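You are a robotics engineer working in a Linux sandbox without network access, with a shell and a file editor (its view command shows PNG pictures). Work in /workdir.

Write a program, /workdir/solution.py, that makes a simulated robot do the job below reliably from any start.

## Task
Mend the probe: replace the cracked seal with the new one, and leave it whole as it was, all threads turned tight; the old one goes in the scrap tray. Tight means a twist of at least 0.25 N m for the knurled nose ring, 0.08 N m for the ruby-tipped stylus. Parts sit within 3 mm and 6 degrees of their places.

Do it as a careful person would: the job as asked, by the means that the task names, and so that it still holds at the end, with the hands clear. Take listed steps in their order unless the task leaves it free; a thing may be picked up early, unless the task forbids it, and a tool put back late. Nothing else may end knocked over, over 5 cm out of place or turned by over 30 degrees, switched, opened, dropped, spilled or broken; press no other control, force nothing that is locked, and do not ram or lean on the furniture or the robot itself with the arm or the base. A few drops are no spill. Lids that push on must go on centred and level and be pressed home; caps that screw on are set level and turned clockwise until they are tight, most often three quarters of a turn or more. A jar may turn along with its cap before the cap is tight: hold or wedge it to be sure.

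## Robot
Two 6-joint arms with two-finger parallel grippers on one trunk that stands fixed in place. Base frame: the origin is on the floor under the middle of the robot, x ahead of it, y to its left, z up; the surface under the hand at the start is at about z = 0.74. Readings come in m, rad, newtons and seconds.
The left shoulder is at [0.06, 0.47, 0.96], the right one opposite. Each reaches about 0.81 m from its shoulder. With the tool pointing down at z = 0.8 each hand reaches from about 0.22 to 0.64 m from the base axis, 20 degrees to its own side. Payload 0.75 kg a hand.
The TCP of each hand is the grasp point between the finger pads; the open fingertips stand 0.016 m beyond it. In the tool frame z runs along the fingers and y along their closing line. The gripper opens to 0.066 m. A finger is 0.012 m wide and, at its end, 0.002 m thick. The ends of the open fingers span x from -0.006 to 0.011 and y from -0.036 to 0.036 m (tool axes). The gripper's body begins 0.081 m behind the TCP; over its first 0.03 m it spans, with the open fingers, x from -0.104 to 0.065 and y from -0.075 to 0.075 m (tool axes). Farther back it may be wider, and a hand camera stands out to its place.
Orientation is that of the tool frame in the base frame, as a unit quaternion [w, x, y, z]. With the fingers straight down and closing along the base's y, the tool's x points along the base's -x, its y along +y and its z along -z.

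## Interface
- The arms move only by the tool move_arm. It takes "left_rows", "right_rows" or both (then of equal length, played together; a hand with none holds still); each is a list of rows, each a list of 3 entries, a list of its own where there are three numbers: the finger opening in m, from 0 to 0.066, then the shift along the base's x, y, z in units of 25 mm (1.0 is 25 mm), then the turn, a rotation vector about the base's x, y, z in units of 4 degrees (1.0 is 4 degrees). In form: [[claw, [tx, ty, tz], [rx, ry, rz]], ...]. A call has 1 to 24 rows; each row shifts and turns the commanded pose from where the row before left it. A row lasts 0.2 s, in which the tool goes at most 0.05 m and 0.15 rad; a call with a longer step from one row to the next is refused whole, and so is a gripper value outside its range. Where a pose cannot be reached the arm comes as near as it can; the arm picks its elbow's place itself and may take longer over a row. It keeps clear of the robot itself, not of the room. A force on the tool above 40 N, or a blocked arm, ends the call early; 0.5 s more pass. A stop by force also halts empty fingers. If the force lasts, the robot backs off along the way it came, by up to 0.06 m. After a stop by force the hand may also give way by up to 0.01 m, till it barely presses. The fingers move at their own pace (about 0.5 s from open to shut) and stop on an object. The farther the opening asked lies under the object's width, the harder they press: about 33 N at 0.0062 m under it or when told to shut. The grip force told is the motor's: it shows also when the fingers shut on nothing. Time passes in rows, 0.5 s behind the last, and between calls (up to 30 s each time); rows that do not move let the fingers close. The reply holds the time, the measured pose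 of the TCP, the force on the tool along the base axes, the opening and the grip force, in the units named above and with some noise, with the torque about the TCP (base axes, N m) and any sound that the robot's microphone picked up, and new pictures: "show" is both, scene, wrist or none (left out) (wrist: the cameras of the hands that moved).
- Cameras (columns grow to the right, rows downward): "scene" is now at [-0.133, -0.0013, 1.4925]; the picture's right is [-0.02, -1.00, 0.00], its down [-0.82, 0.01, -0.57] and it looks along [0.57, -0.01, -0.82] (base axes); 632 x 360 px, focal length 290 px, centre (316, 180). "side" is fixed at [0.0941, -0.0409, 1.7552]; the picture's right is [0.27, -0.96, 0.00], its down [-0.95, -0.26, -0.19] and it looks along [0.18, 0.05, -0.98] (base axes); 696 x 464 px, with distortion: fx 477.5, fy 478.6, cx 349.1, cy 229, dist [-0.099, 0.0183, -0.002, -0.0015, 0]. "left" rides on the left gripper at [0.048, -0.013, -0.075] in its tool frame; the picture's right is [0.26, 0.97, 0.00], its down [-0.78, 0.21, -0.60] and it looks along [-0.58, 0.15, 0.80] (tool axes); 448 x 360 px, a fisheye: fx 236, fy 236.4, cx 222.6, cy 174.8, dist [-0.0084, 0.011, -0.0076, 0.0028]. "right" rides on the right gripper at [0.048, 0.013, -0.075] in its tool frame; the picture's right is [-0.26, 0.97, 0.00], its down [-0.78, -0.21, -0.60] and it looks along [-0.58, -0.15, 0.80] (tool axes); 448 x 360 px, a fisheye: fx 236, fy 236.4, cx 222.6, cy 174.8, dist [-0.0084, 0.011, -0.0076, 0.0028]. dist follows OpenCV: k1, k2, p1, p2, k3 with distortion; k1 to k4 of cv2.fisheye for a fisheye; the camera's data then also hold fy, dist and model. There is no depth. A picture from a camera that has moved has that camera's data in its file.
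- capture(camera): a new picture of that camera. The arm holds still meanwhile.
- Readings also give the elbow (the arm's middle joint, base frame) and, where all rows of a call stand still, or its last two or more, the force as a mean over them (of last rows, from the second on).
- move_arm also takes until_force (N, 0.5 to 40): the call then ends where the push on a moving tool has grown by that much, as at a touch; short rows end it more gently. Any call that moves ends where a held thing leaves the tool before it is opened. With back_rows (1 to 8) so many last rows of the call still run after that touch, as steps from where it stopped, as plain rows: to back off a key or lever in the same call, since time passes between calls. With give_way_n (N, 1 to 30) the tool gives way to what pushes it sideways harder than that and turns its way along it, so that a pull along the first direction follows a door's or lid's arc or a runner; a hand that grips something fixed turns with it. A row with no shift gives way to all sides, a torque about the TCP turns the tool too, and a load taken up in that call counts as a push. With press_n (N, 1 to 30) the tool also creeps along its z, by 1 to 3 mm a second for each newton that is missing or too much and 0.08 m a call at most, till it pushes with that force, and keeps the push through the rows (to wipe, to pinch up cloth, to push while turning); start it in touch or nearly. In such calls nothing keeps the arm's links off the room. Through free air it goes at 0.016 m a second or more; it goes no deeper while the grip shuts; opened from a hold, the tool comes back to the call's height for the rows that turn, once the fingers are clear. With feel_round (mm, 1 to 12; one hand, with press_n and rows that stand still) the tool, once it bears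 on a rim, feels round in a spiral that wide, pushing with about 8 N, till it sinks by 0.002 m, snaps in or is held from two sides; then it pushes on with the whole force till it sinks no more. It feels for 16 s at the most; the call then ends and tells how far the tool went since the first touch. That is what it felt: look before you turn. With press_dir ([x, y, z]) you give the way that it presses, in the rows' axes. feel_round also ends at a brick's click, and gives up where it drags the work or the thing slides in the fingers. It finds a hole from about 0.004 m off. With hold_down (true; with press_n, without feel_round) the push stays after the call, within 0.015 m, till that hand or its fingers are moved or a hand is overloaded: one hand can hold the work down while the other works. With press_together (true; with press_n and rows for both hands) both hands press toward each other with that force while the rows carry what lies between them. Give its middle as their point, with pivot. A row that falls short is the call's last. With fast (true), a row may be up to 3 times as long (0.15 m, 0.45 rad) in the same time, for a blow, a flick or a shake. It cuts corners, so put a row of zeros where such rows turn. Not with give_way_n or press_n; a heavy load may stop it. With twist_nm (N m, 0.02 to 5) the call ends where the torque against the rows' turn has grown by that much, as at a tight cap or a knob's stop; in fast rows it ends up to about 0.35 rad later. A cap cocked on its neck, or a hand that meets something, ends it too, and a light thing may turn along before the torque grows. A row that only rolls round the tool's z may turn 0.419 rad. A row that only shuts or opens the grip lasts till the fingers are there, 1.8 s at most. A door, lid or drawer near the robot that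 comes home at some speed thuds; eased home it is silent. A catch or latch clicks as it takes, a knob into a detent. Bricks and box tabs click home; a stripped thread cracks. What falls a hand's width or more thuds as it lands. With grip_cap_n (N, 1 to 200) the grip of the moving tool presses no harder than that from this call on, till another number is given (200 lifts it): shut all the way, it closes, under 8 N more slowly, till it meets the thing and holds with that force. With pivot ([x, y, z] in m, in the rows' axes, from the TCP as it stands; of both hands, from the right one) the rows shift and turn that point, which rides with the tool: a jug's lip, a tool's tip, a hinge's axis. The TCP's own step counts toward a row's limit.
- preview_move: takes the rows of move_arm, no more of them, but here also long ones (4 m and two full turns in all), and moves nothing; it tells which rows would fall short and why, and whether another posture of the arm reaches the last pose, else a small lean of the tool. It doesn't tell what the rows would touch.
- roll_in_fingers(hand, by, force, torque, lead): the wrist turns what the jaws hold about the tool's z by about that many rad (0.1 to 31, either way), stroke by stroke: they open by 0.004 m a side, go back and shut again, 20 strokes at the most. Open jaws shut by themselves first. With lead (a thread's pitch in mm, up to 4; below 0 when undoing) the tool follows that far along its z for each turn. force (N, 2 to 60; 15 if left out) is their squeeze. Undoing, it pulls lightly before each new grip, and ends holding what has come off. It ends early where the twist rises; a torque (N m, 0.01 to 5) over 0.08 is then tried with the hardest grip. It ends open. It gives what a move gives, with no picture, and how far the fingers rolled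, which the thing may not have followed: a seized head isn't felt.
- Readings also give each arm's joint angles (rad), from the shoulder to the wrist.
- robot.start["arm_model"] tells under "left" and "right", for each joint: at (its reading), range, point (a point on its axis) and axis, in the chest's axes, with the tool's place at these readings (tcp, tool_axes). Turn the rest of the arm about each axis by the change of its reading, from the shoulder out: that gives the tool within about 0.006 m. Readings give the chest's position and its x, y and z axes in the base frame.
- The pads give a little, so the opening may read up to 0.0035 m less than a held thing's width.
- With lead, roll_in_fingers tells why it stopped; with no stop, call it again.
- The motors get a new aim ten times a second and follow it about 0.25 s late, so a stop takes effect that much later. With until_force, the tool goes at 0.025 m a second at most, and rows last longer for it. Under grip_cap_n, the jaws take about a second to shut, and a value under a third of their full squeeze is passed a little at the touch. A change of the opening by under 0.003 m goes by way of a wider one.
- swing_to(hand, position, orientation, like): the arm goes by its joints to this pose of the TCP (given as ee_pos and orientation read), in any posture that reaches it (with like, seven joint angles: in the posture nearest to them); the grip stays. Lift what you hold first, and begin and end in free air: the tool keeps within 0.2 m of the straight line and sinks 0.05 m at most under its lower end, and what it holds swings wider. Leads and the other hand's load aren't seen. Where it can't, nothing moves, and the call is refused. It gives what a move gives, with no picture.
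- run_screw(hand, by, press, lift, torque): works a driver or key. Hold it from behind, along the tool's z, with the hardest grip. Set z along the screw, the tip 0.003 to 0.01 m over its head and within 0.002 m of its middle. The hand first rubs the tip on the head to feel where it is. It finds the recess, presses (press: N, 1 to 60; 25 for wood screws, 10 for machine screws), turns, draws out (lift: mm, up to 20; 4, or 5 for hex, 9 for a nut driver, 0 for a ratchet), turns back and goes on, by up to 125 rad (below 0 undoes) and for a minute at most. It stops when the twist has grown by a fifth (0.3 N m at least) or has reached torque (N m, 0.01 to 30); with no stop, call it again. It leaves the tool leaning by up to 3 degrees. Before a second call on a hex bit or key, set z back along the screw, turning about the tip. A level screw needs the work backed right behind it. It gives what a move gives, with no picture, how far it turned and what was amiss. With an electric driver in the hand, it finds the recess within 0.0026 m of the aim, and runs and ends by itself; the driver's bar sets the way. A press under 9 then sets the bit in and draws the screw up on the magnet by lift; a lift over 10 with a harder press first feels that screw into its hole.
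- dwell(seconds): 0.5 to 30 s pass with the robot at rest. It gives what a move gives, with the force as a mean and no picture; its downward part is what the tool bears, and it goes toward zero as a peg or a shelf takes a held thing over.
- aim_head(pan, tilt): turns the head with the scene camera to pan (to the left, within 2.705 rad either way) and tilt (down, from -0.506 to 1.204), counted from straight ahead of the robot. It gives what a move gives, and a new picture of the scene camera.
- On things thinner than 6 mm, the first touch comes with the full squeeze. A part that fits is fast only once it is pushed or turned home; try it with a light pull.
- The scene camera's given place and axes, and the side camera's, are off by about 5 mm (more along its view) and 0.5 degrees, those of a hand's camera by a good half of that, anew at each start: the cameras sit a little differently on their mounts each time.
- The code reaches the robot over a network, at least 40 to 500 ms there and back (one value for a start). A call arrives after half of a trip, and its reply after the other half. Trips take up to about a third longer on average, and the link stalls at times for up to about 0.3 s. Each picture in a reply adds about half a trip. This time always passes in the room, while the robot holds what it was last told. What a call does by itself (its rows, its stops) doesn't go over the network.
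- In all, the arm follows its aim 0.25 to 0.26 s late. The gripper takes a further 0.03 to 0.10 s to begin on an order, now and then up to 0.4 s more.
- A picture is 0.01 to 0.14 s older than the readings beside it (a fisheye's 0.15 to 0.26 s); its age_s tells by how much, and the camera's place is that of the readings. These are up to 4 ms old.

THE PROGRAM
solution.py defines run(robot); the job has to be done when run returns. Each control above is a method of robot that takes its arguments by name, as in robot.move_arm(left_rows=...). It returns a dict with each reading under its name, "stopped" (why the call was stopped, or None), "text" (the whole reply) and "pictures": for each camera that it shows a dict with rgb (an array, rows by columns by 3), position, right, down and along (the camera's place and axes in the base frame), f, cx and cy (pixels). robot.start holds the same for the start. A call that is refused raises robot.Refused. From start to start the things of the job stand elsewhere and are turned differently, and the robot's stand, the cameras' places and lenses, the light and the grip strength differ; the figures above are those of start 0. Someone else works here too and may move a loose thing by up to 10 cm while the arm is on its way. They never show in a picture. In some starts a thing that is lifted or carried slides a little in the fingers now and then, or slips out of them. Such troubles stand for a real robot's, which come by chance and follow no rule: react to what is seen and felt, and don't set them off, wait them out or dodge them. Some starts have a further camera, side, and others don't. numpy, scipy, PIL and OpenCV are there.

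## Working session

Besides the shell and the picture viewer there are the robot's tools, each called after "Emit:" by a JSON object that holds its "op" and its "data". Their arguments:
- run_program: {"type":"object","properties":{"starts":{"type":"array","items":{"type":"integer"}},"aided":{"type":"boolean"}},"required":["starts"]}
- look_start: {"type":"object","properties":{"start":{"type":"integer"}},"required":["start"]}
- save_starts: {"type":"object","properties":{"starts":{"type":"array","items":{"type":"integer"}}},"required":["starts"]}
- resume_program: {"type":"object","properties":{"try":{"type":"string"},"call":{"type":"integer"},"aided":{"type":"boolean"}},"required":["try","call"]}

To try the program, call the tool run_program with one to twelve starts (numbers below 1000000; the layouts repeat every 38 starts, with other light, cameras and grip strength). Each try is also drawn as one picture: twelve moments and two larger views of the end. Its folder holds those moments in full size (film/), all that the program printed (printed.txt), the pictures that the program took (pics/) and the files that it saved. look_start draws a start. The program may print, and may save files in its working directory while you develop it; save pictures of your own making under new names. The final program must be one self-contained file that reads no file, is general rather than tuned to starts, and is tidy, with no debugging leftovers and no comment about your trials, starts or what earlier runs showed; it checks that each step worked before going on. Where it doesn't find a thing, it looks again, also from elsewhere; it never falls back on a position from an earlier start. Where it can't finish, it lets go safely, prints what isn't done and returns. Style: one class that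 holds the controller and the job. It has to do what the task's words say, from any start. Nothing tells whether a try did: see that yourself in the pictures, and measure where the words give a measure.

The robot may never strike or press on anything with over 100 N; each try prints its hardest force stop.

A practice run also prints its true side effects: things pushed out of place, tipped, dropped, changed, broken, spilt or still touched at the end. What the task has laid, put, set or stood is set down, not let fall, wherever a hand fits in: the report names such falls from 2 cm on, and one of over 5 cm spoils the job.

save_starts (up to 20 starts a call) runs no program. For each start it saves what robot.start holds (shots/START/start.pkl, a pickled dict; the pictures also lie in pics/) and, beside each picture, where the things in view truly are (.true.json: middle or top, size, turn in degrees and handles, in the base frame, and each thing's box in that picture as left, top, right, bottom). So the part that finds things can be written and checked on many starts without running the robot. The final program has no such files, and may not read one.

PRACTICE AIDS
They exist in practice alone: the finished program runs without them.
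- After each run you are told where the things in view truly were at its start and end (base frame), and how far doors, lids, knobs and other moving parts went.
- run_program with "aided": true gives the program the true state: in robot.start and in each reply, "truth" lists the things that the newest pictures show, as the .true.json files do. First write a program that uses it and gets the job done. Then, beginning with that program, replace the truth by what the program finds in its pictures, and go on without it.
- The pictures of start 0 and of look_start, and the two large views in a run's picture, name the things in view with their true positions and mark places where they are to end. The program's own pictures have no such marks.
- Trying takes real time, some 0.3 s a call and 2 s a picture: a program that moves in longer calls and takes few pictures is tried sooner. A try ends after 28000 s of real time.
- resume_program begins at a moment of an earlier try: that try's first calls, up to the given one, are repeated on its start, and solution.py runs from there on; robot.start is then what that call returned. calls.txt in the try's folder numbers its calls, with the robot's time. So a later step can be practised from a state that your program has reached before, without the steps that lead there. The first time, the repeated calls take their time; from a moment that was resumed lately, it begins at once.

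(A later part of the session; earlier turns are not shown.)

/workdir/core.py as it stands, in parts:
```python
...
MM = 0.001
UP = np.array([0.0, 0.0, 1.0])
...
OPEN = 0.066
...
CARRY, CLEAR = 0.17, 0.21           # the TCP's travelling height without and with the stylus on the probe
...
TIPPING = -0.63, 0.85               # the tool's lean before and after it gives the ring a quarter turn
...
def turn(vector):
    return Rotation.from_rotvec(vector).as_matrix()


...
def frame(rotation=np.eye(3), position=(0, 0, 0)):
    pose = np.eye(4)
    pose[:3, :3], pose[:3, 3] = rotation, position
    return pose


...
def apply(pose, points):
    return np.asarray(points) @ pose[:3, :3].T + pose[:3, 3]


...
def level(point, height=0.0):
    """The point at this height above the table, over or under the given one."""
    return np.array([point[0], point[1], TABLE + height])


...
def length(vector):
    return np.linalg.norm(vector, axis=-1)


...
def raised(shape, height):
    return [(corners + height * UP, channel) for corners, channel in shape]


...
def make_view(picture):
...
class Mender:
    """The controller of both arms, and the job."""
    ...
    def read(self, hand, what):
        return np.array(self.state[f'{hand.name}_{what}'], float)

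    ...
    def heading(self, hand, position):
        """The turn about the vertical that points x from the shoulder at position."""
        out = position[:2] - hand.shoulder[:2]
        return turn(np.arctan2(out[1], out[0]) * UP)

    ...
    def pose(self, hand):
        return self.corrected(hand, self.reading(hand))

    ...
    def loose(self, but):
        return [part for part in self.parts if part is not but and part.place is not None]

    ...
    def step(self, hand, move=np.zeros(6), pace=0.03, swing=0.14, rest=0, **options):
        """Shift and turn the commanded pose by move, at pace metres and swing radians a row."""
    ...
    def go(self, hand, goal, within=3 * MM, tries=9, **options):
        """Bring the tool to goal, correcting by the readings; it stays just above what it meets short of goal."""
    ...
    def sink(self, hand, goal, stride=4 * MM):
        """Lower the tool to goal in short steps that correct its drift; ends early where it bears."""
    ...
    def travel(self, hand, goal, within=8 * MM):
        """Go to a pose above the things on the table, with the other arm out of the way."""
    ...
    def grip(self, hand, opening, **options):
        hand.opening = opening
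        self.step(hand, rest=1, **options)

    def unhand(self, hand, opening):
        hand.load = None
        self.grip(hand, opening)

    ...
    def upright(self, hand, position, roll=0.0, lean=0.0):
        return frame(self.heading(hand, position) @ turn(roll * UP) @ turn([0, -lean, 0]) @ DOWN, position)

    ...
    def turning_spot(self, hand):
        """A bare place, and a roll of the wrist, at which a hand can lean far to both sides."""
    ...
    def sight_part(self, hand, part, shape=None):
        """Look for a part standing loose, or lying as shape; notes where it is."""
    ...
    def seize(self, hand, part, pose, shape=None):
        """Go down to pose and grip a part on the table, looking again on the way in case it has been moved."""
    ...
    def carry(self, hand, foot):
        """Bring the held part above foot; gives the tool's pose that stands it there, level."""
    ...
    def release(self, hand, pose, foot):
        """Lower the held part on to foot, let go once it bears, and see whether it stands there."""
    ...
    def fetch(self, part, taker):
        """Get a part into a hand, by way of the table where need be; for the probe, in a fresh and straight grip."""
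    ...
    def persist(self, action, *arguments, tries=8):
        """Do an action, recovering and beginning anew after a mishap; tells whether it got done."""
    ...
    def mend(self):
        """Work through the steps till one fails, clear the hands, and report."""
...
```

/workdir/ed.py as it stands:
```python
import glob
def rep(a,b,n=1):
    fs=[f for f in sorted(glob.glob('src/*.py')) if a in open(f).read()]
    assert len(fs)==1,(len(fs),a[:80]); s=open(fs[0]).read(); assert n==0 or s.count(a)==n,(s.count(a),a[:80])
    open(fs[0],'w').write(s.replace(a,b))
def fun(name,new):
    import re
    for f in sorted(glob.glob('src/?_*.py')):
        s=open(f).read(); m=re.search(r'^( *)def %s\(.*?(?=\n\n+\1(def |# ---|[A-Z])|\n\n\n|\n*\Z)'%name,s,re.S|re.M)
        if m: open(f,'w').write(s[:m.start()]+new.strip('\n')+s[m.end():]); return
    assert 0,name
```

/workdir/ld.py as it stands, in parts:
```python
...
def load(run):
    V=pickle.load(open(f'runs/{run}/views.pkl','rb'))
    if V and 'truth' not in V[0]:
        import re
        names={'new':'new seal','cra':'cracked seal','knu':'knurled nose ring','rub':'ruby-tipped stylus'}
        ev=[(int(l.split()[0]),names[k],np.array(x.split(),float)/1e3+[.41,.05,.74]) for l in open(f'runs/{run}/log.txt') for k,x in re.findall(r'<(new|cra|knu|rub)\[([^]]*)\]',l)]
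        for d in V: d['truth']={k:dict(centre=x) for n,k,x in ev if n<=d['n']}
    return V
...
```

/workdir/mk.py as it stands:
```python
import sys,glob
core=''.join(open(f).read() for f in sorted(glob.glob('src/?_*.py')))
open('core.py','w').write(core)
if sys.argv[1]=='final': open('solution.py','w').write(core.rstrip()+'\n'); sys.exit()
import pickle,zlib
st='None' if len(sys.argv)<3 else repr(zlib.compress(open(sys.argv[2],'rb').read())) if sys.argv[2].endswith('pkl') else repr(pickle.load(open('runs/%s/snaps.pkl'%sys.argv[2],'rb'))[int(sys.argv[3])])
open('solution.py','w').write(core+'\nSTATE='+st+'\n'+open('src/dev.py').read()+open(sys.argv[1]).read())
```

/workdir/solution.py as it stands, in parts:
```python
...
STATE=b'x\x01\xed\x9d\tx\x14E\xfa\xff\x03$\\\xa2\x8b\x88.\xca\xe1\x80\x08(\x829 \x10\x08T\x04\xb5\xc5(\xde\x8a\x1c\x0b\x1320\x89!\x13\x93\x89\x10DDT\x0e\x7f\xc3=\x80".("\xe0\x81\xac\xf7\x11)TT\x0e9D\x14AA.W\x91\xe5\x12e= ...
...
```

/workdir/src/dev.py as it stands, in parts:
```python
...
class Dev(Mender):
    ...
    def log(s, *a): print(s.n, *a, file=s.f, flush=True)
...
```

```bash
cd /workdir && cat > rp3.py <<'E'
import pickle,glob,cv2,re,sys,zlib,warnings,numpy as np
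warnings.simplefilter('ignore')
from multiprocessing import Pool
import core
from core import *
cv2.setNumThreads(1)
fp=core.fit_part; rec=[]
def spy(view,*a):
    r=fp(view,*a); rec.append(((view.pose@r[0])[:3,3],r[1])); return r
core.fit_part=spy
def one(r):
    L=open(r+'/log.txt').read(); sn=pickle.load(open(r+'/snaps.pkl','rb')); out=[]
    ns={int(n):p for n,p in re.findall(r'(\d+) SIGHT_PART True (nose ring|stylus|new seal|cracked seal)',L)}
    for v in pickle.load(open(r+'/views.pkl','rb')):
        if v['n'] not in ns or v['load'] or v['n']-1 not in sn: continue
        view=make_view(dict(rgb=v['rgb'],right=v['pose'][:3,0],down=v['pose'][:3,1],along=v['pose'][:3,2],position=v['pose'][:3,3],f=v['focal'][0],fy=v['focal'][1],cx=v['centre'][0],cy=v['centre'][1],model='fisheye',dist=v['lens'][:-1][::-1]))
        view.hidden=np.unpackbits(v['hidden'])[:view.hidden.size].reshape(view.hidden.shape)>0
        m=Mender.__new__(Mender); m.__dict__.update(pickle.loads(zlib.decompress(sn[v['n']-1]))); m.look=lambda h:view
        part=[p for p in m.parts if p.name==ns[v['n']]][0]; part.hole=0; del rec[:]
        if m.sight_part(m.hands[v['hand']],part):
            out.append((r[5:],v['n'],part.name,[(p,s) for p,s in rec if s>.45 and length(p-part.place)<.03]))
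    return out
if __name__=='__main__':
    with Pool(4) as P: R=sum(P.map(one,sorted(sum((glob.glob('runs/%s*'%a) for a in sys.argv[1:]),[])),1),[])
    pickle.dump(R,open('rp3.pkl','wb'))
    for k in (0,10,20,30):
        for name in ('nose ring','cracked seal','new seal','stylus'):
            for grp in ('04','05'):
                z=[max(c,key=lambda q:q[1]+k*q[0][2])[0][2]*1e3-740 for r,n,p,c in R if p==name and r.startswith(grp) and c]
                if len(z)>20: print(k,name[:4],grp,len(z),np.percentile(z,[0,1,50,99,100]).round(0),end=' | ')
        print()
E
python3 rp3.py 043 044 045 046 056 058
```

```text
0 nose 04 307 [-4. -3.  0.  2.  3.] | 0 nose 05 120 [-17. -16.   5.  11.  16.] | 0 crac 04 267 [-10.  -8.   2.  10.  10.] | 0 new  04 402 [-7. -6. -1.  4.  7.] | 0 styl 04 282 [-3. -3.  0.  9.  9.] | 
10 nose 04 307 [-4. -3.  1.  2.  3.] | 10 nose 05 120 [-17. -16.   5.  12.  21.] | 10 crac 04 267 [-7. -5.  3. 10. 10.] | 10 new  04 402 [-7. -5. -1.  5.  7.] | 10 styl 04 282 [-3. -2.  1. 14. 19.] | 
20 nose 04 307 [-4. -3.  1.  2.  3.] | 20 nose 05 120 [-16. -14.   5.  14.  21.] | 20 crac 04 267 [-7. -5.  3. 10. 15.] | 20 new  04 402 [-7. -5. -1.  5.  7.] | 20 styl 04 282 [-2. -2.  1. 14. 19.] | 
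30 nose 04 307 [-4. -3.  1.  2.  3.] | 30 nose 05 120 [-16. -14.   5.  14.  21.] | 30 crac 04 267 [-7. -5.  3. 10. 15.] | 30 new  04 402 [-7. -5. -1.  5.  7.] | 30 styl 04 282 [-2. -2.  2. 14. 19.] | 
```

```bash
cd /workdir && cat > t6.py <<'E'
from ed import *
fun('turn_over','''
    def turn_over(self, hand):
        """Right the upturned ring by two quarter turns; after each it settles on the table in a light grip."""
        part = hand.load
        foot, roll = self.turning_spot(hand)
        self.release(hand, self.carry(hand, foot), foot)

        def pinch(height, lean):
            return self.upright(hand, level(part.place, height), roll, lean) @ frame(position=(-3 * MM, 0, -8 * MM))

        before, after = TIPPING
        hand.opening = OPEN
        self.travel(hand, pinch(CARRY, before))
        for tilt, from_rim, height in ((np.pi, 7 * MM, 16 * MM), (np.pi / 2, 13 * MM, part.width / 2)):
            lie = frame(self.heading(hand, foot) @ turn(roll * UP) @ turn([0, tilt, 0]), height * UP)
            shape = [(apply(lie, corners), 'grey') for corners, _ in raised(part.loose, -from_rim)]
            self.go(hand, pinch(80 * MM, before), 5 * MM)
            self.seize(hand, part, pinch(height, before), shape)
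            for lean in TIPPING:
                self.go(hand, pinch(55 * MM, lean), 5 * MM)
            self.sink(hand, pinch(0, after))
            hand.load = None
            self.step(hand, np.r_[-4 * MM * UP, 0, 0, 0], rest=4, grip_cap_n=4)
            self.grip(hand, OPEN, grip_cap_n=200)
            self.go(hand, pinch(80 * MM, after), 8 * MM)
        self.go(hand, pinch(CARRY, 0), 8 * MM)
''')
E
python3 t6.py; cat > j6.py <<'E'
def experiment(m):
    for p in m.parts: p.hole = getattr(p, 'hole', 0.0)
    def upset():
        global TIPPING
        m.fetch(m.ring, m.worker)
        hand, part = m.worker, m.ring
        foot, roll = m.turning_spot(hand)
        m.release(hand, m.carry(hand, foot), foot)
        pinch = lambda height, lean: m.upright(hand, level(part.place, height), roll, lean) @ frame(position=(-3 * MM, 0, -8 * MM))
        hand.opening = OPEN
        m.travel(hand, pinch(CARRY, -0.75)); m.go(hand, pinch(80 * MM, -0.75), 5 * MM)
        m.seize(hand, part, pinch(14 * MM, -0.75), [(part.loose[0][0], 'grey')])
        for lean in (-0.75, 1.4): m.go(hand, pinch(90 * MM, lean), 5 * MM)
        m.sink(hand, pinch(55 * MM, 1.4), 8 * MM)
        m.unhand(hand, OPEN); m.go(hand, pinch(100 * MM, 1.4), 8 * MM); m.go(hand, pinch(CARRY, 0), 8 * MM)
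        m.log('MISHAP upset done')
    if not STATE:
        m.persist(m.prepare); m.persist(m.remove, m.stylus); m.persist(m.remove, m.ring)
        m.persist(m.remove, m.old_seal); m.persist(m.scrap, m.old_seal); m.persist(m.refit, m.new_seal)
        Mender.persist(m, upset, tries=3)
    m.mend()
E
python3 mk.py j6.py; awk 'length>120' core.py
```

```text
(no output)
```

Emit:
{"op": "run_program", "data": {"starts": [480917,1197,1200,1207,1212,1190], "aided": true}}

```text
start 480917: the program ran to its end; ended at 906 s after 562 calls; force stops 0; side effects: none; picture: runs/059_start480917/film.png
truly, at the start (base frame, m): new seal middle [0.229, 0.119, 0.745], turned -113.0 degrees; knurled nose ring middle [0.41, -0.05, 0.837], turned -90.0 degrees; ruby-tipped stylus middle [0.41, -0.05, 0.876], turned -90.0 degrees; scrap top [0.42, -0.306, 0.744], turned -58.0 degrees; scrap tray middle [0.42, -0.306, 0.754], turned -58.0 degrees; leaflet middle [0.661, -0.098, 0.873], turned -84.0 degrees
truly, at the end (base frame, m): new seal middle [0.41, -0.05, 0.839], turned -25.0 degrees; knurled nose ring middle [0.41, -0.05, 0.837], turned 62.0 degrees; ruby-tipped stylus middle [0.41, -0.05, 0.876], turned 8.0 degrees; cracked seal middle [0.418, -0.306, 0.749], turned -102.0 degrees; scrap top [0.42, -0.306, 0.744], turned -58.0 degrees; scrap tray middle [0.42, -0.306, 0.754], turned -58.0 degrees
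331 Mishap: the nose ring slipped.
The probe is mended.

start 1197: the program ran to its end; ended at 714 s after 559 calls; force stops 0; side effects: none; picture: runs/059_start1197/film.png
truly, at the start (base frame, m): new seal middle [0.367, 0.26, 0.745], turned -41.0 degrees; knurled nose ring middle [0.41, 0.1, 0.837], turned -90.0 degrees; ruby-tipped stylus middle [0.41, 0.1, 0.876], turned -90.0 degrees; scrap top [0.394, -0.101, 0.744], turned -121.0 degrees; scrap tray middle [0.394, -0.101, 0.754], turned -121.0 degrees
truly, at the end (base frame, m): new seal middle [0.41, 0.1, 0.839], turned -52.0 degrees; knurled nose ring middle [0.41, 0.1, 0.837], turned 38.0 degrees; ruby-tipped stylus middle [0.41, 0.1, 0.876], turned 33.0 degrees; cracked seal middle [0.395, -0.1, 0.749], turned 113.0 degrees; scrap top [0.396, -0.098, 0.744], turned -121.0 degrees; bearing block middle [0.28, -0.73, 0.753], turned -82.0 degrees; flanged bush middle [0.38, -0.75, 0.755], turned -90.0 degrees
268 Mishap: the nose ring is not where it was.
The probe is mended.

start 1200: the program ran to its end; ended at 839 s after 586 calls; force stops 0; side effects: none; picture: runs/059_start1200/film.png
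truly, at the start (base frame, m): new seal middle [0.26, 0.105, 0.745], turned -29.0 degrees; knurled nose ring middle [0.36, 0.0, 0.837], turned -90.0 degrees; ruby-tipped stylus middle [0.36, 0.0, 0.876], turned -90.0 degrees; scrap top [0.275, -0.133, 0.744], turned -107.0 degrees; scrap tray middle [0.275, -0.133, 0.754], turned -107.0 degrees; leaflet middle [0.611, -0.084, 0.873], turned -86.0 degrees
truly, at the end (base frame, m): new seal middle [0.36, 0.0, 0.839], turned -7.0 degrees; knurled nose ring middle [0.36, 0.0, 0.837], turned 58.0 degrees; ruby-tipped stylus middle [0.36, 0.0, 0.876], turned 13.0 degrees; cracked seal middle [0.275, -0.134, 0.749], turned 124.0 degrees; scrap top [0.274, -0.136, 0.744], turned -107.0 degrees
297 Mishap: the nose ring is not where it was.
The probe is mended.

start 1207: the program ran to its end; ended at 702 s after 525 calls; force stops 0; side effects: none; picture: runs/059_start1207/film.png
truly, at the start (base frame, m): new seal middle [0.359, 0.275, 0.745], turned 35.0 degrees; knurled nose ring middle [0.325, 0.184, 0.837], turned -45.0 degrees; ruby-tipped stylus middle [0.325, 0.184, 0.876], turned -45.0 degrees; scrap top [0.438, -0.105, 0.744], turned -15.0 degrees; scrap tray middle [0.438, -0.105, 0.754], turned -15.0 degrees; leaflet middle [0.494, 0.365, 0.873], turned -41.0 degrees
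truly, at the end (base frame, m): new seal middle [0.326, 0.184, 0.839], turned 139.0 degrees; knurled nose ring middle [0.325, 0.184, 0.837], turned 86.0 degrees; ruby-tipped stylus middle [0.325, 0.184, 0.876], turned 57.0 degrees; cracked seal middle [0.437, -0.105, 0.749], turned -13.0 degrees; scrap top [0.438, -0.105, 0.744], turned -15.0 degrees; leaflet middle [0.494, 0.365, 0.873], turned -41.0 degrees
321 Mishap: the left arm did not get to its place.
330 Mishap: the nose ring went out of sight.
371 Mishap: the left arm did not get to its place.
The probe is mended.

start 1212: the program ran to its end; ended at 753 s after 537 calls; force stops 0; side effects: none; picture: runs/059_start1212/film.png
truly, at the start (base frame, m): new seal middle [0.332, 0.096, 0.745], turned -16.0 degrees; knurled nose ring middle [0.46, 0.1, 0.837], turned -90.0 degrees; ruby-tipped stylus middle [0.46, 0.1, 0.876], turned -90.0 degrees; scrap top [0.403, -0.059, 0.744], turned -66.0 degrees; scrap tray middle [0.403, -0.059, 0.754], turned -66.0 degrees; leaflet middle [0.645, 0.131, 0.873], turned -94.0 degrees
truly, at the end (base frame, m): new seal middle [0.46, 0.1, 0.839], turned -5.0 degrees; knurled nose ring middle [0.46, 0.1, 0.837], turned 47.0 degrees; ruby-tipped stylus middle [0.46, 0.1, 0.876], turned 8.0 degrees; cracked seal middle [0.404, -0.057, 0.749], turned -174.0 degrees; scrap top [0.405, -0.057, 0.744], turned -66.0 degrees; bearing block middle [0.33, -0.73, 0.753], turned -82.0 degrees; flanged bush middle [0.43, -0.75, 0.755], turned -90.0 degrees
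The probe is mended.

start 1190: the program ran to its end; ended at 784 s after 551 calls; force stops 0; side effects: none; picture: runs/059_start1190/film.png
truly, at the start (base frame, m): new seal middle [0.387, 0.098, 0.745], turned 92.0 degrees; knurled nose ring middle [0.46, -0.05, 0.837], turned -90.0 degrees; ruby-tipped stylus middle [0.46, -0.05, 0.876], turned -90.0 degrees; scrap top [0.304, -0.304, 0.744], turned -96.0 degrees; scrap tray middle [0.304, -0.304, 0.754], turned -96.0 degrees
truly, at the end (base frame, m): new seal middle [0.46, -0.05, 0.839], turned 65.0 degrees; knurled nose ring middle [0.46, -0.05, 0.837], turned 91.0 degrees; ruby-tipped stylus middle [0.46, -0.05, 0.876], turned 1.0 degrees; cracked seal middle [0.304, -0.304, 0.749], turned -143.0 degrees; scrap top [0.304, -0.303, 0.744], turned -96.0 degrees; scrap tray middle [0.304, -0.303, 0.754], turned -96.0 degrees
291 Mishap: the nose ring is not where it was.
303 Mishap: the nose ring is not where it was.
313 Mishap: the nose ring is not where it was.
The probe is mended.
```

```bash
cd /workdir && for r in $(ls runs | grep ^059); do echo $r; ./ev $r $(grep -m1 "upset done" runs/$r/log.txt | cut -d' ' -f1) 2000 | cut -c1-700; done
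```

```text
059_start1190
283 MISHAP upset done;289 h0.15;290 <knu[32 -299 12] y138 t180>;291 MISHAP the is not where it was;303 MISHAP the is not where it was;313 MISHAP the is not where it was;326 h0.38;328 >> turn_over right;353 h0.38;356 <knu[28 -328 55] y104 t96>;375 h-0.02;378 <knu[25 -328 54] y-78 t5>;403 h-0.06;405 >> set_on nose ring;
059_start1197
318 MISHAP upset done;338 h0.34;339 <knu[79 270 12] y-14 t180>;340 >> turn_over left;362 h0.39;366 <knu[96 298 67] y-30 t94>;390 h0.01;393 <knu[105 296 69] y-63 t5>;425 h0.06;427 >> set_on nose ring;
059_start1200
353 MISHAP upset done;366 h0.36;368 <knu[108 283 150] y-43 t179>;368 >> turn_over left;390 h0.36;393 <knu[124 305 61] y-40 t95>;413 h0.03;416 <knu[126 308 58] y-39 t5>;443 h0.02;445 >> set_on nose ring;
059_start1207

059_start1212
295 MISHAP upset done;308 h0.38;309 <knu[-1 296 12] y-10 t180>;310 >> turn_over left;333 h0.37;337 <knu[15 318 64] y-28 t96>;360 h-0.01;363 <knu[12 319 57] y-54 t6>;390 h0.02;392 >> set_on nose ring;
059_start480917
317 MISHAP upset done;331 MISHAP the slipped;344 h0.40;345 <knu[99 -427 12] y77 t180>;346 >> turn_over right;372 h0.35;375 <knu[104 -458 55] y121 t97>;382 <knu[103 -458 24] y154 t90>;393 h-0.02;396 <knu[110 -461 57] y-126 t8>;405 <knu[109 -459 12] y-127 t0>;421 h0.06;423 >> set_on nose ring;
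```

```bash
cd /workdir && ls && wc -l src/*.py && cat mk.py && cat j6.py
```

```text
an1.pkl
an1.py
an2.py
ba.py
ba0.pkl
ba1.pkl
ba1.py
base.py
chk.py
cm.py
cm2.py
cm3.py
cm4.py
core.py
cs1.py
e1.py
e10.py
e11.py
e12.py
e13.py
e14.py
e2.py
e3.py
e4.py
e5.py
e6.py
e7.py
e8.py
e9.py
ed.py
eh.py
ev
final_035.py
final_047.py
fing.py
fing2.py
fr1.py
id1.py
id2.py
id3.py
id4.py
j2.py
j3.py
j4.py
j5.py
j6.py
job.py
kin.py
l
ld.py
lg.sh
mk.py
mos.py
pics
plan1.py
pr1.py
pt1.py
pt2.py
rp.py
rp2.py
rp3.pkl
rp3.py
runs
sc0.py
sc1.py
sc2.py
sc3.py
shots
sl1.py
sl2.py
sl3.py
sl4.py
solution.py
src
src_034
src_035
src_045
src_047
src_old
st1.py
st2.py
st3.py
st4.py
st5.py
start0
stat1.py
summ.py
t1.py
t2.py
t3.py
t4.py
t5.py
t6.py
tl1.py
tl2.py
tn.py
tq.sh
tq2.py
truth.py
up1.pkl
up1.py
v
vis.py
vw.py
  174 src/a_geom.py
  270 src/b_vis.py
  424 src/c_ctl.py
  388 src/d_job.py
   99 src/dev.py
 1355 total
import sys,glob
core=''.join(open(f).read() for f in sorted(glob.glob('src/?_*.py')))
open('core.py','w').write(core)
if sys.argv[1]=='final': open('solution.py','w').write(core.rstrip()+'\n'); sys.exit()
import pickle,zlib
st='None' if len(sys.argv)<3 else repr(zlib.compress(open(sys.argv[2],'rb').read())) if sys.argv[2].endswith('pkl') else repr(pickle.load(open('runs/%s/snaps.pkl'%sys.argv[2],'rb'))[int(sys.argv[3])])
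open('solution.py','w').write(core+'\nSTATE='+st+'\n'+open('src/dev.py').read()+open(sys.argv[1]).read())
def experiment(m):
    for p in m.parts: p.hole = getattr(p, 'hole', 0.0)
    def upset():
        global TIPPING
        m.fetch(m.ring, m.worker)
        hand, part = m.worker, m.ring
        foot, roll = m.turning_spot(hand)
        m.release(hand, m.carry(hand, foot), foot)
        pinch = lambda height, lean: m.upright(hand, level(part.place, height), roll, lean) @ frame(position=(-3 * MM, 0, -8 * MM))
        hand.opening = OPEN
        m.travel(hand, pinch(CARRY, -0.75)); m.go(hand, pinch(80 * MM, -0.75), 5 * MM)
        m.seize(hand, part, pinch(14 * MM, -0.75), [(part.loose[0][0], 'grey')])
        for lean in (-0.75, 1.4): m.go(hand, pinch(90 * MM, lean), 5 * MM)
        m.sink(hand, pinch(55 * MM, 1.4), 8 * MM)
        m.unhand(hand, OPEN); m.go(hand, pinch(100 * MM, 1.4), 8 * MM); m.go(hand, pinch(CARRY, 0), 8 * MM)
        m.log('MISHAP upset done')
    if not STATE:
        m.persist(m.prepare); m.persist(m.remove, m.stylus); m.persist(m.remove, m.ring)
        m.persist(m.remove, m.old_seal); m.persist(m.scrap, m.old_seal); m.persist(m.refit, m.new_seal)
        Mender.persist(m, upset, tries=3)
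    m.mend()
```

```bash
cd /workdir && cat src/d_job.py
```

```text
    # ------------------------------------------------------------ on the table

    def best_hand(self, part, foot, preferred):
        """The hand that handles a part at foot best, and its pose there."""
        choices = [(hand, *self.stance(hand, part, foot, LEANS)) for hand in self.hands.values()]
        hand, pose, _ = max(choices, key=lambda choice: choice[2] + 0.35 * (choice[0] is preferred))
        if pose is None:
            raise Mishap(f'the place of the {part.name} is out of reach')
        return hand, pose

    def hover(self, hand, pose):
        """Travel to where the tool's axis, as it lies at pose, is at travelling height."""
        self.travel(hand, shifted(pose, pose[:3, 2] / pose[2, 2] * (TABLE + self.headroom() - pose[2, 3])))

    def guesses(self, part):
        """Places to look for a part: where it was, where the head sees its like, then all over the table."""
        last = self.probe[:3, 3] if part.place is None else part.place
        if part.place is not None:
            yield last
        colour, mark = ('steel', (18 * MM, 10 * MM)) if part is self.stylus else (part.colour, part.mark)
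        yield from sorted(spots(*self.overview(), colour, *mark), key=lambda place: length(place - last))[:3]
        sweep = GRID[30:100:22, ::25][self.bare[30:100:22, ::25] > 0]
        yield from sweep[np.argsort(length(sweep - last))[:14]]

    def find(self, part):
        """Look for a loose part with the nearer hand, from place to place; gives the hand that sees it."""
        for place in self.guesses(part):
            hand = min(self.hands.values(), key=lambda hand: length(place - hand.shoulder) + 0.1 * hand.parked)
            pose = self.lookout(hand, place, self.headroom())
            if clearance(pose, OPEN, self.obstacles(part)) > 10 * MM:
                self.travel(hand, pose)
                self.grip(hand, OPEN)
                if self.sight_part(hand, part):
                    return hand
        raise Mishap(f'the {part.name} was not found')

    def close_on(self, hand, part, foot):
        """Shut the fingers on a part standing on foot."""
        pose = self.pose(hand)
        self.grip(hand, 0.0)
        if not self.holds(hand, part):
            self.grip(hand, 0.0)
        if not self.holds(hand, part):
            self.grip(hand, part.opening)
            raise Mishap(f'the fingers missed the {part.name}')
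        lean = np.arctan2(pose[2, 0], -pose[2, 2])
        part.in_hand = frame(turn([0, -lean, 0]) @ DOWN, apply(inverse(pose), foot) * [1, 0, 1])
        hand.load = part

    def seize(self, hand, part, pose, shape=None):
        """Go down to pose and grip a part on the table, looking again on the way in case it has been moved."""
        offset = shifted(pose, -level(part.place))
        for back, within in ((45 * MM, 4 * MM), (18 * MM, 2 * MM), (0, 1.5 * MM), (0, 2 * MM)):
            before = part.place
            if not self.sight_part(hand, part, shape):
                hand.barred.append(pose)
                raise Mishap(f'the {part.name} went out of sight')
            if length((part.place - before)[:2]) > 6 * MM + back / 2:
                raise Mishap(f'the {part.name} is not where it was')
            self.go(hand, shifted(offset, part.place - back * pose[:3, 2]), within)
        self.close_on(hand, part, part.place)

    def pick_up(self, part, preferred):
        """Take a part from the table; gives the hand that holds it."""
        self.find(part)
        hand, pose = self.best_hand(part, level(part.place), preferred)
        hand.opening = part.opening
        self.hover(hand, pose)
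        self.seize(hand, part, pose)
        self.rise(hand, self.headroom())
        return hand

    def carry(self, hand, foot):
        """Bring the held part above foot; gives the tool's pose that stands it there, level."""
        part = hand.load
        self.sight_load(hand, self.look(hand))
        lean = np.arctan2(-part.in_hand[0, 2], -part.in_hand[2, 2])
        pose, _ = self.stance(hand, part, foot, LEANS if part is self.old_seal else [lean])
        if pose is None:
            pose = self.in_reach(hand, self.grasp(hand, part, foot, 0, lean))
        self.hover(hand, pose)
        return pose

    def release(self, hand, pose, foot):
        """Lower the held part on to foot, let go once it bears, and see whether it stands there."""
        part = hand.load
        self.go(hand, shifted(pose, foot + 25 * MM * UP - (pose @ part.in_hand)[:3, 3]), 5 * MM)
        self.sight_load(hand, self.look(hand))
        goal = shifted(pose, foot - 1 * MM * UP - (pose @ part.in_hand)[:3, 3])
        for short in (0, 8 * MM, 10 * MM):
            if self.pose(hand)[2, 3] > goal[2, 3] + short:
                self.sink(hand, goal, 6 * MM)
        if self.pose(hand)[2, 3] > goal[2, 3] + 15 * MM:
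            raise Mishap(f'the {part.name} does not get down')
        part.place = np.r_[(self.pose(hand) @ part.in_hand)[:2, 3], foot[2]]
        self.unhand(hand, min(part.opening, part.width + 16 * MM))
        self.rise(hand, 70 * MM)
        return self.sight_part(hand, part)

    def put_down(self, hand, takers):
        """Stand the held part on a free spot of the table at which the takers can get it again."""
        foot = self.free_spot(hand.load, takers)
        pose = self.carry(hand, foot)
        for other in self.loose(but=hand.load):
            if self.sight_part(hand, other) and length(other.place - foot) < 45 * MM:
                raise Mishap(f'the {other.name} is in the way')
        return self.release(hand, pose, foot)

    def turn_over(self, hand):
        """Right the upturned ring by two quarter turns; after each it settles on the table in a light grip."""
        part = hand.load
        foot, roll = self.turning_spot(hand)
        self.release(hand, self.carry(hand, foot), foot)

        def pinch(height, lean):
            return self.upright(hand, level(part.place, height), roll, lean) @ frame(position=(-3 * MM, 0, -8 * MM))

        before, after = TIPPING
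        hand.opening = OPEN
        self.travel(hand, pinch(CARRY, before))
        for tilt, from_rim, height in ((np.pi, 7 * MM, 16 * MM), (np.pi / 2, 13 * MM, part.width / 2)):
            lie = frame(self.heading(hand, foot) @ turn(roll * UP) @ turn([0, tilt, 0]), height * UP)
            shape = [(apply(lie, corners), 'grey') for corners, _ in raised(part.loose, -from_rim)]
            self.go(hand, pinch(80 * MM, before), 5 * MM)
            self.seize(hand, part, pinch(height, before), shape)
            for lean in TIPPING:
                self.go(hand, pinch(55 * MM, lean), 5 * MM)
            self.sink(hand, pinch(0, after))
            hand.load = None
            self.step(hand, np.r_[-4 * MM * UP, 0, 0, 0], rest=4, grip_cap_n=4)
            self.grip(hand, OPEN, grip_cap_n=200)
            self.go(hand, pinch(80 * MM, after), 8 * MM)
        self.go(hand, pinch(CARRY, 0), 8 * MM)

    def fetch(self, part, taker):
        """Get a part into a hand, by way of the table where need be; for the probe, in a fresh and straight grip."""
        for _ in range(5):
            held = self.holder(part)
            hand = held or self.pick_up(part, taker)
            if hand is not taker or not (part is self.old_seal or (self.sits_well(part) and not held)):
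                self.put_down(hand, [taker] if hand is taker else [taker, hand])
            elif part.hole > 0.18:
                self.turn_over(hand)
            else:
                return
        raise Mishap(f'the {part.name} did not get into the {taker.name} hand')

    def scrap(self, part):
        """Lay a part in the scrap tray."""
        if not self.holder(part) and self.lies_in_tray(self.find(part), part):
            return
        hand, _ = self.best_hand(part, apply(self.tray, FLOOR), self.worker)
        self.fetch(part, hand)
        pose = shifted(self.carry(hand, apply(self.tray, FLOOR)), -self.tray[:3, 3])
        self.sight_tray(hand)
        self.go(hand, shifted(pose, self.tray[:3, 3] + 50 * MM * UP), 6 * MM)
        self.sight_tray(hand)
        if not (self.release(hand, pose, apply(self.tray, FLOOR)) and self.lies_in_tray(hand, part)):
            raise Mishap(f'the {part.name} is not in the tray')

    # ------------------------------------------------------------ at the probe

    def under(self, part):
        """The parts that show on the probe below a part."""
        return [self.ring] if part is self.stylus else []

    def inspect(self, part, roll):
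        """Look at the probe from above, from several sides if need be; gives a part's height over its seat, or None."""
        hand, found = self.worker, False
        hand.opening = part.opening
        height = CLEAR if part is self.stylus else CARRY
        self.rise(hand, height)
        for aside in np.copysign((0, 0.6, 1.2), roll):
            self.travel(hand, self.upright(hand, apply(self.probe, height * UP), roll - aside), 5 * MM)
            view = self.look(hand)
            if self.sight_probe(hand, view, self.under(part)):
                above, found = self.sight_fitted(view, part), True
                if above is not None:
                    return above
        if not found:
            raise Mishap('the camera does not find the probe')
        return None

    def take_hold(self, part, roll, look=True):
        """Grip a part on the probe, in line with its axis."""
        hand, foot = self.worker, apply(self.probe, part.seat * UP)
        pose = self.grasp(hand, part, foot, roll)
        for above in (45 * MM, 15 * MM) if look else ():
            self.go(hand, shifted(pose, above * UP))
            self.sight_probe(hand, self.look(hand), self.under(part) + [part] * bool(part.thread))
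        if look:
            self.sink(hand, pose)
        self.go(hand, pose, 2 * MM)
        self.close_on(hand, part, foot)

    def wind_back(self, part, roll):
        """Let go of a part on the probe, roll the wrist back and take hold again."""
        hand = self.worker
        self.unhand(hand, OPEN)
        self.roll(hand, roll - self.rolled(hand, self.pose(hand)))
        self.take_hold(part, roll, look=False)

    def comes_off(self):
        """Pull lightly at the held part; tells whether it follows."""
        hand = self.worker
        before = self.pose(hand)[2, 3]
        self.nudge(hand, np.r_[8 * MM * UP, 0, 0, 0], rest=1)
        for _ in range(3):
            if self.pose(hand)[2, 3] - before < 6 * MM and self.read(hand, 'wrist_force')[2] > -14:
                self.step(hand, np.r_[5 * MM * UP, 0, 0, 0], rest=1)
        return self.pose(hand)[2, 3] - before >= 6 * MM

    def remove(self, part):
        """Take a part off the probe; the stylus and the ring are stood aside."""
        hand, roll = self.worker, -STROKE if part.thread else 0.0
        if hand.load is not part:
            if self.inspect(part, roll) is None:
                if part.place is None:
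                    raise Mishap(f'the {part.name} does not show on the probe')
                return self.find(part)
            self.take_hold(part, roll)
            if part.thread:
                self.unscrew(part)
            part.place = self.probe[:3, 3]
            self.nudge(hand, np.r_[25 * MM * UP, 0, 0, 0], pace=5 * MM)
            self.rise(hand, CARRY)
        if part.thread and not self.put_down(hand, [hand]):
            self.find(part)

    def unscrew(self, part):
        """Turn the held part anticlockwise, stroke by stroke, till it follows a pull."""
        for stroke in range(int(part.thread / STROKE)):
            if part.engaged <= 0 and self.comes_off():
                part.engaged = 0.0
                return
            if stroke or part.engaged <= 0:
                self.wind_back(part, -STROKE)
            self.roll(self.worker, 0.4, swing=0.14)
            if self.read(self.worker, 'ft_torque')[2] < -0.7:
                raise Mishap(f'the {part.name} does not turn')
            self.roll(self.worker, 2 * STROKE - 0.4)
            part.engaged -= 2 * STROKE
        raise Mishap(f'the {part.name} does not come off')

    def set_on(self, part, roll):
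        """Bring the held part on to the probe's axis and lower it to its seat, or to the start of its thread."""
        hand, home = self.worker, part.seat + (RISE if part.thread else 0)

        def at(height):
            return self.upright(hand, apply(self.probe, height * UP), roll) @ frame(position=-part.in_hand[:3, 3])

        self.travel(hand, self.upright(hand, apply(self.probe, CARRY * UP), roll))
        for height, stride in ((135 * MM, 7 * MM), (home - 2 * MM, 4 * MM)):
            view = self.look(hand)
            self.sight_load(hand, view)
            if not self.sits_well(part):
                raise Mishap(f'the {part.name} sits askew in the fingers')
            if not self.sight_probe(hand, view, self.under(part)):
                raise Mishap('the camera does not find the probe')
            self.sink(hand, at(height), stride)
        for short in (0 if part is self.stylus else 3 * MM, 3 * MM, 4 * MM):
            if self.pose(hand)[2, 3] > at(home)[2, 3] + short:
                self.step(hand, rest=8, press_n=5, feel_round=4)
                self.ease(hand)
        if self.pose(hand)[2, 3] > at(home)[2, 3] + 4 * MM:
            raise Mishap(f'the {part.name} does not go on')

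    def start_thread(self, part):
        """Turn the held part into its thread under a light push, and try it with a pull."""
        self.roll(self.worker, -STROKE, swing=0.3, press_n=3)
        self.ease(self.worker)
        if self.comes_off():
            part.place = self.probe[:3, 3]
            raise Mishap(f'the thread of the {part.name} did not take')
        part.engaged = STROKE

    def twist(self, part, angle):
        """Turn the held part clockwise; gives the twist that the wrist feels, its own friction included."""
        self.roll(self.worker, -angle)
        part.engaged += angle
        return self.read(self.worker, 'ft_torque')[2]

    def tighten(self, part):
        """Run a part down its thread, then turn it in small steps till it resists well beyond the twist asked."""
        hand, free = self.worker, []
        while part.engaged < part.thread - 1.3:
            self.wind_back(part, STROKE)
            free.append(self.twist(part, min(2 * STROKE, part.thread - 1.2 - part.engaged)))
        for _ in range(4):
            self.wind_back(part, STROKE)
            felt = []
            while self.rolled(hand, self.pose(hand)) > -STROKE:
                felt.append(self.twist(part, 0.1))
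                friction = np.clip(np.median(free + felt[:6]), 0.1, 0.2)
                firm = felt[-1] - friction > 1.5 * part.tight + 0.14
                slipping = len(felt) > 8 and np.median(felt[-8:]) - friction > 1.2 * part.tight
                if firm or (slipping and part.engaged > part.thread + 0.6):
                    return
        raise Mishap(f'the {part.name} does not get tight')

    def refit(self, part):
        """Put a part on the probe, turn it tight if it has a thread, and see that it is seated."""
        hand, roll = self.worker, STROKE if part.thread else 0.0
        if not self.holder(part) and (part.place is None or length(part.place - self.probe[:3, 3]) < 40 * MM):
            part.place = self.probe[:3, 3] if self.inspect(part, roll) is None else None
        if part.place is not None:
            part.engaged = 0.0
            self.fetch(part, hand)
            self.set_on(part, roll)
            part.place = None
        elif part.thread:
            self.take_hold(part, roll)
        if part.thread:
            if not part.engaged:
                self.start_thread(part)
            self.tighten(part)
        self.unhand(hand, part.opening)
        above = self.inspect(part, np.clip(self.rolled(hand, self.pose(hand)), -STROKE, STROKE))
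        if above is None or above > 3 * MM:
            raise Mishap(f'the {part.name} is not seated')

    # ------------------------------------------------------------ the job

    def recover(self):
        """After a mishap: let go of what is on the probe, note what has left the fingers, get the hands up."""
        for hand in self.hands.values():
            part = hand.load
            if part and part.place is None:
                self.unhand(hand, part.opening)
            elif part and not self.holds(hand, part):
                part.place = level(self.pose(hand)[:3, 3])
                self.unhand(hand, part.opening)
            if not hand.parked:
                self.rise(hand, self.headroom())

    def persist(self, action, *arguments, tries=8):
        """Do an action, recovering and beginning anew after a mishap; tells whether it got done."""
        for attempt in range(tries):
            try:
                if attempt:
                    self.recover()
                action(*arguments)
                return True
            except (Mishap, self.robot.Refused, ValueError, cv2.error) as mishap:
                print(f'Mishap: {mishap}.')
        return False

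    def prepare(self):
        """Survey the table, calibrate both hands, and choose the nearer one to work on the probe."""
        self.survey()
        helper, self.worker = sorted(self.hands.values(), key=lambda hand: -length(self.probe[:3, 3] - hand.shoulder))
        self.calibrate(helper)
        self.calibrate(self.worker)
        self.go(self.worker, self.upright(self.worker, apply(self.probe, 0.195 * UP)), 5 * MM)
        self.sight_probe(self.worker, self.look(self.worker), [self.ring, self.stylus], shift=0.01, tilt=0.03)

    def let_go(self):
        """Leave things safe: nothing in the fingers, both arms aside."""
        self.recover()
        for hand in self.hands.values():
            if hand.load:
                self.put_down(hand, [hand])
        for hand in self.hands.values():
            self.park(hand)

    def steps(self):
        return [('find the probe', self.prepare),
                ('take the stylus off', self.remove, self.stylus),
                ('take the nose ring off', self.remove, self.ring),
                ('take the cracked seal off', self.remove, self.old_seal),
                ('put the cracked seal in the scrap tray', self.scrap, self.old_seal),
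                ('fit the new seal', self.refit, self.new_seal),
                ('screw the nose ring tight', self.refit, self.ring),
                ('screw the stylus tight', self.refit, self.stylus)]

    def mend(self):
        """Work through the steps till one fails, clear the hands, and report."""
        steps = self.steps()
        while steps and self.persist(*steps[0][1:]):
            steps.pop(0)
        undone = [step[0] for step in steps]
        if not self.persist(self.let_go, tries=3):
            undone.append('clear the hands')
        print(f'Not done: {"; ".join(undone)}.' if undone else 'The probe is mended.')


def run(robot):
    Mender(robot).mend()
```

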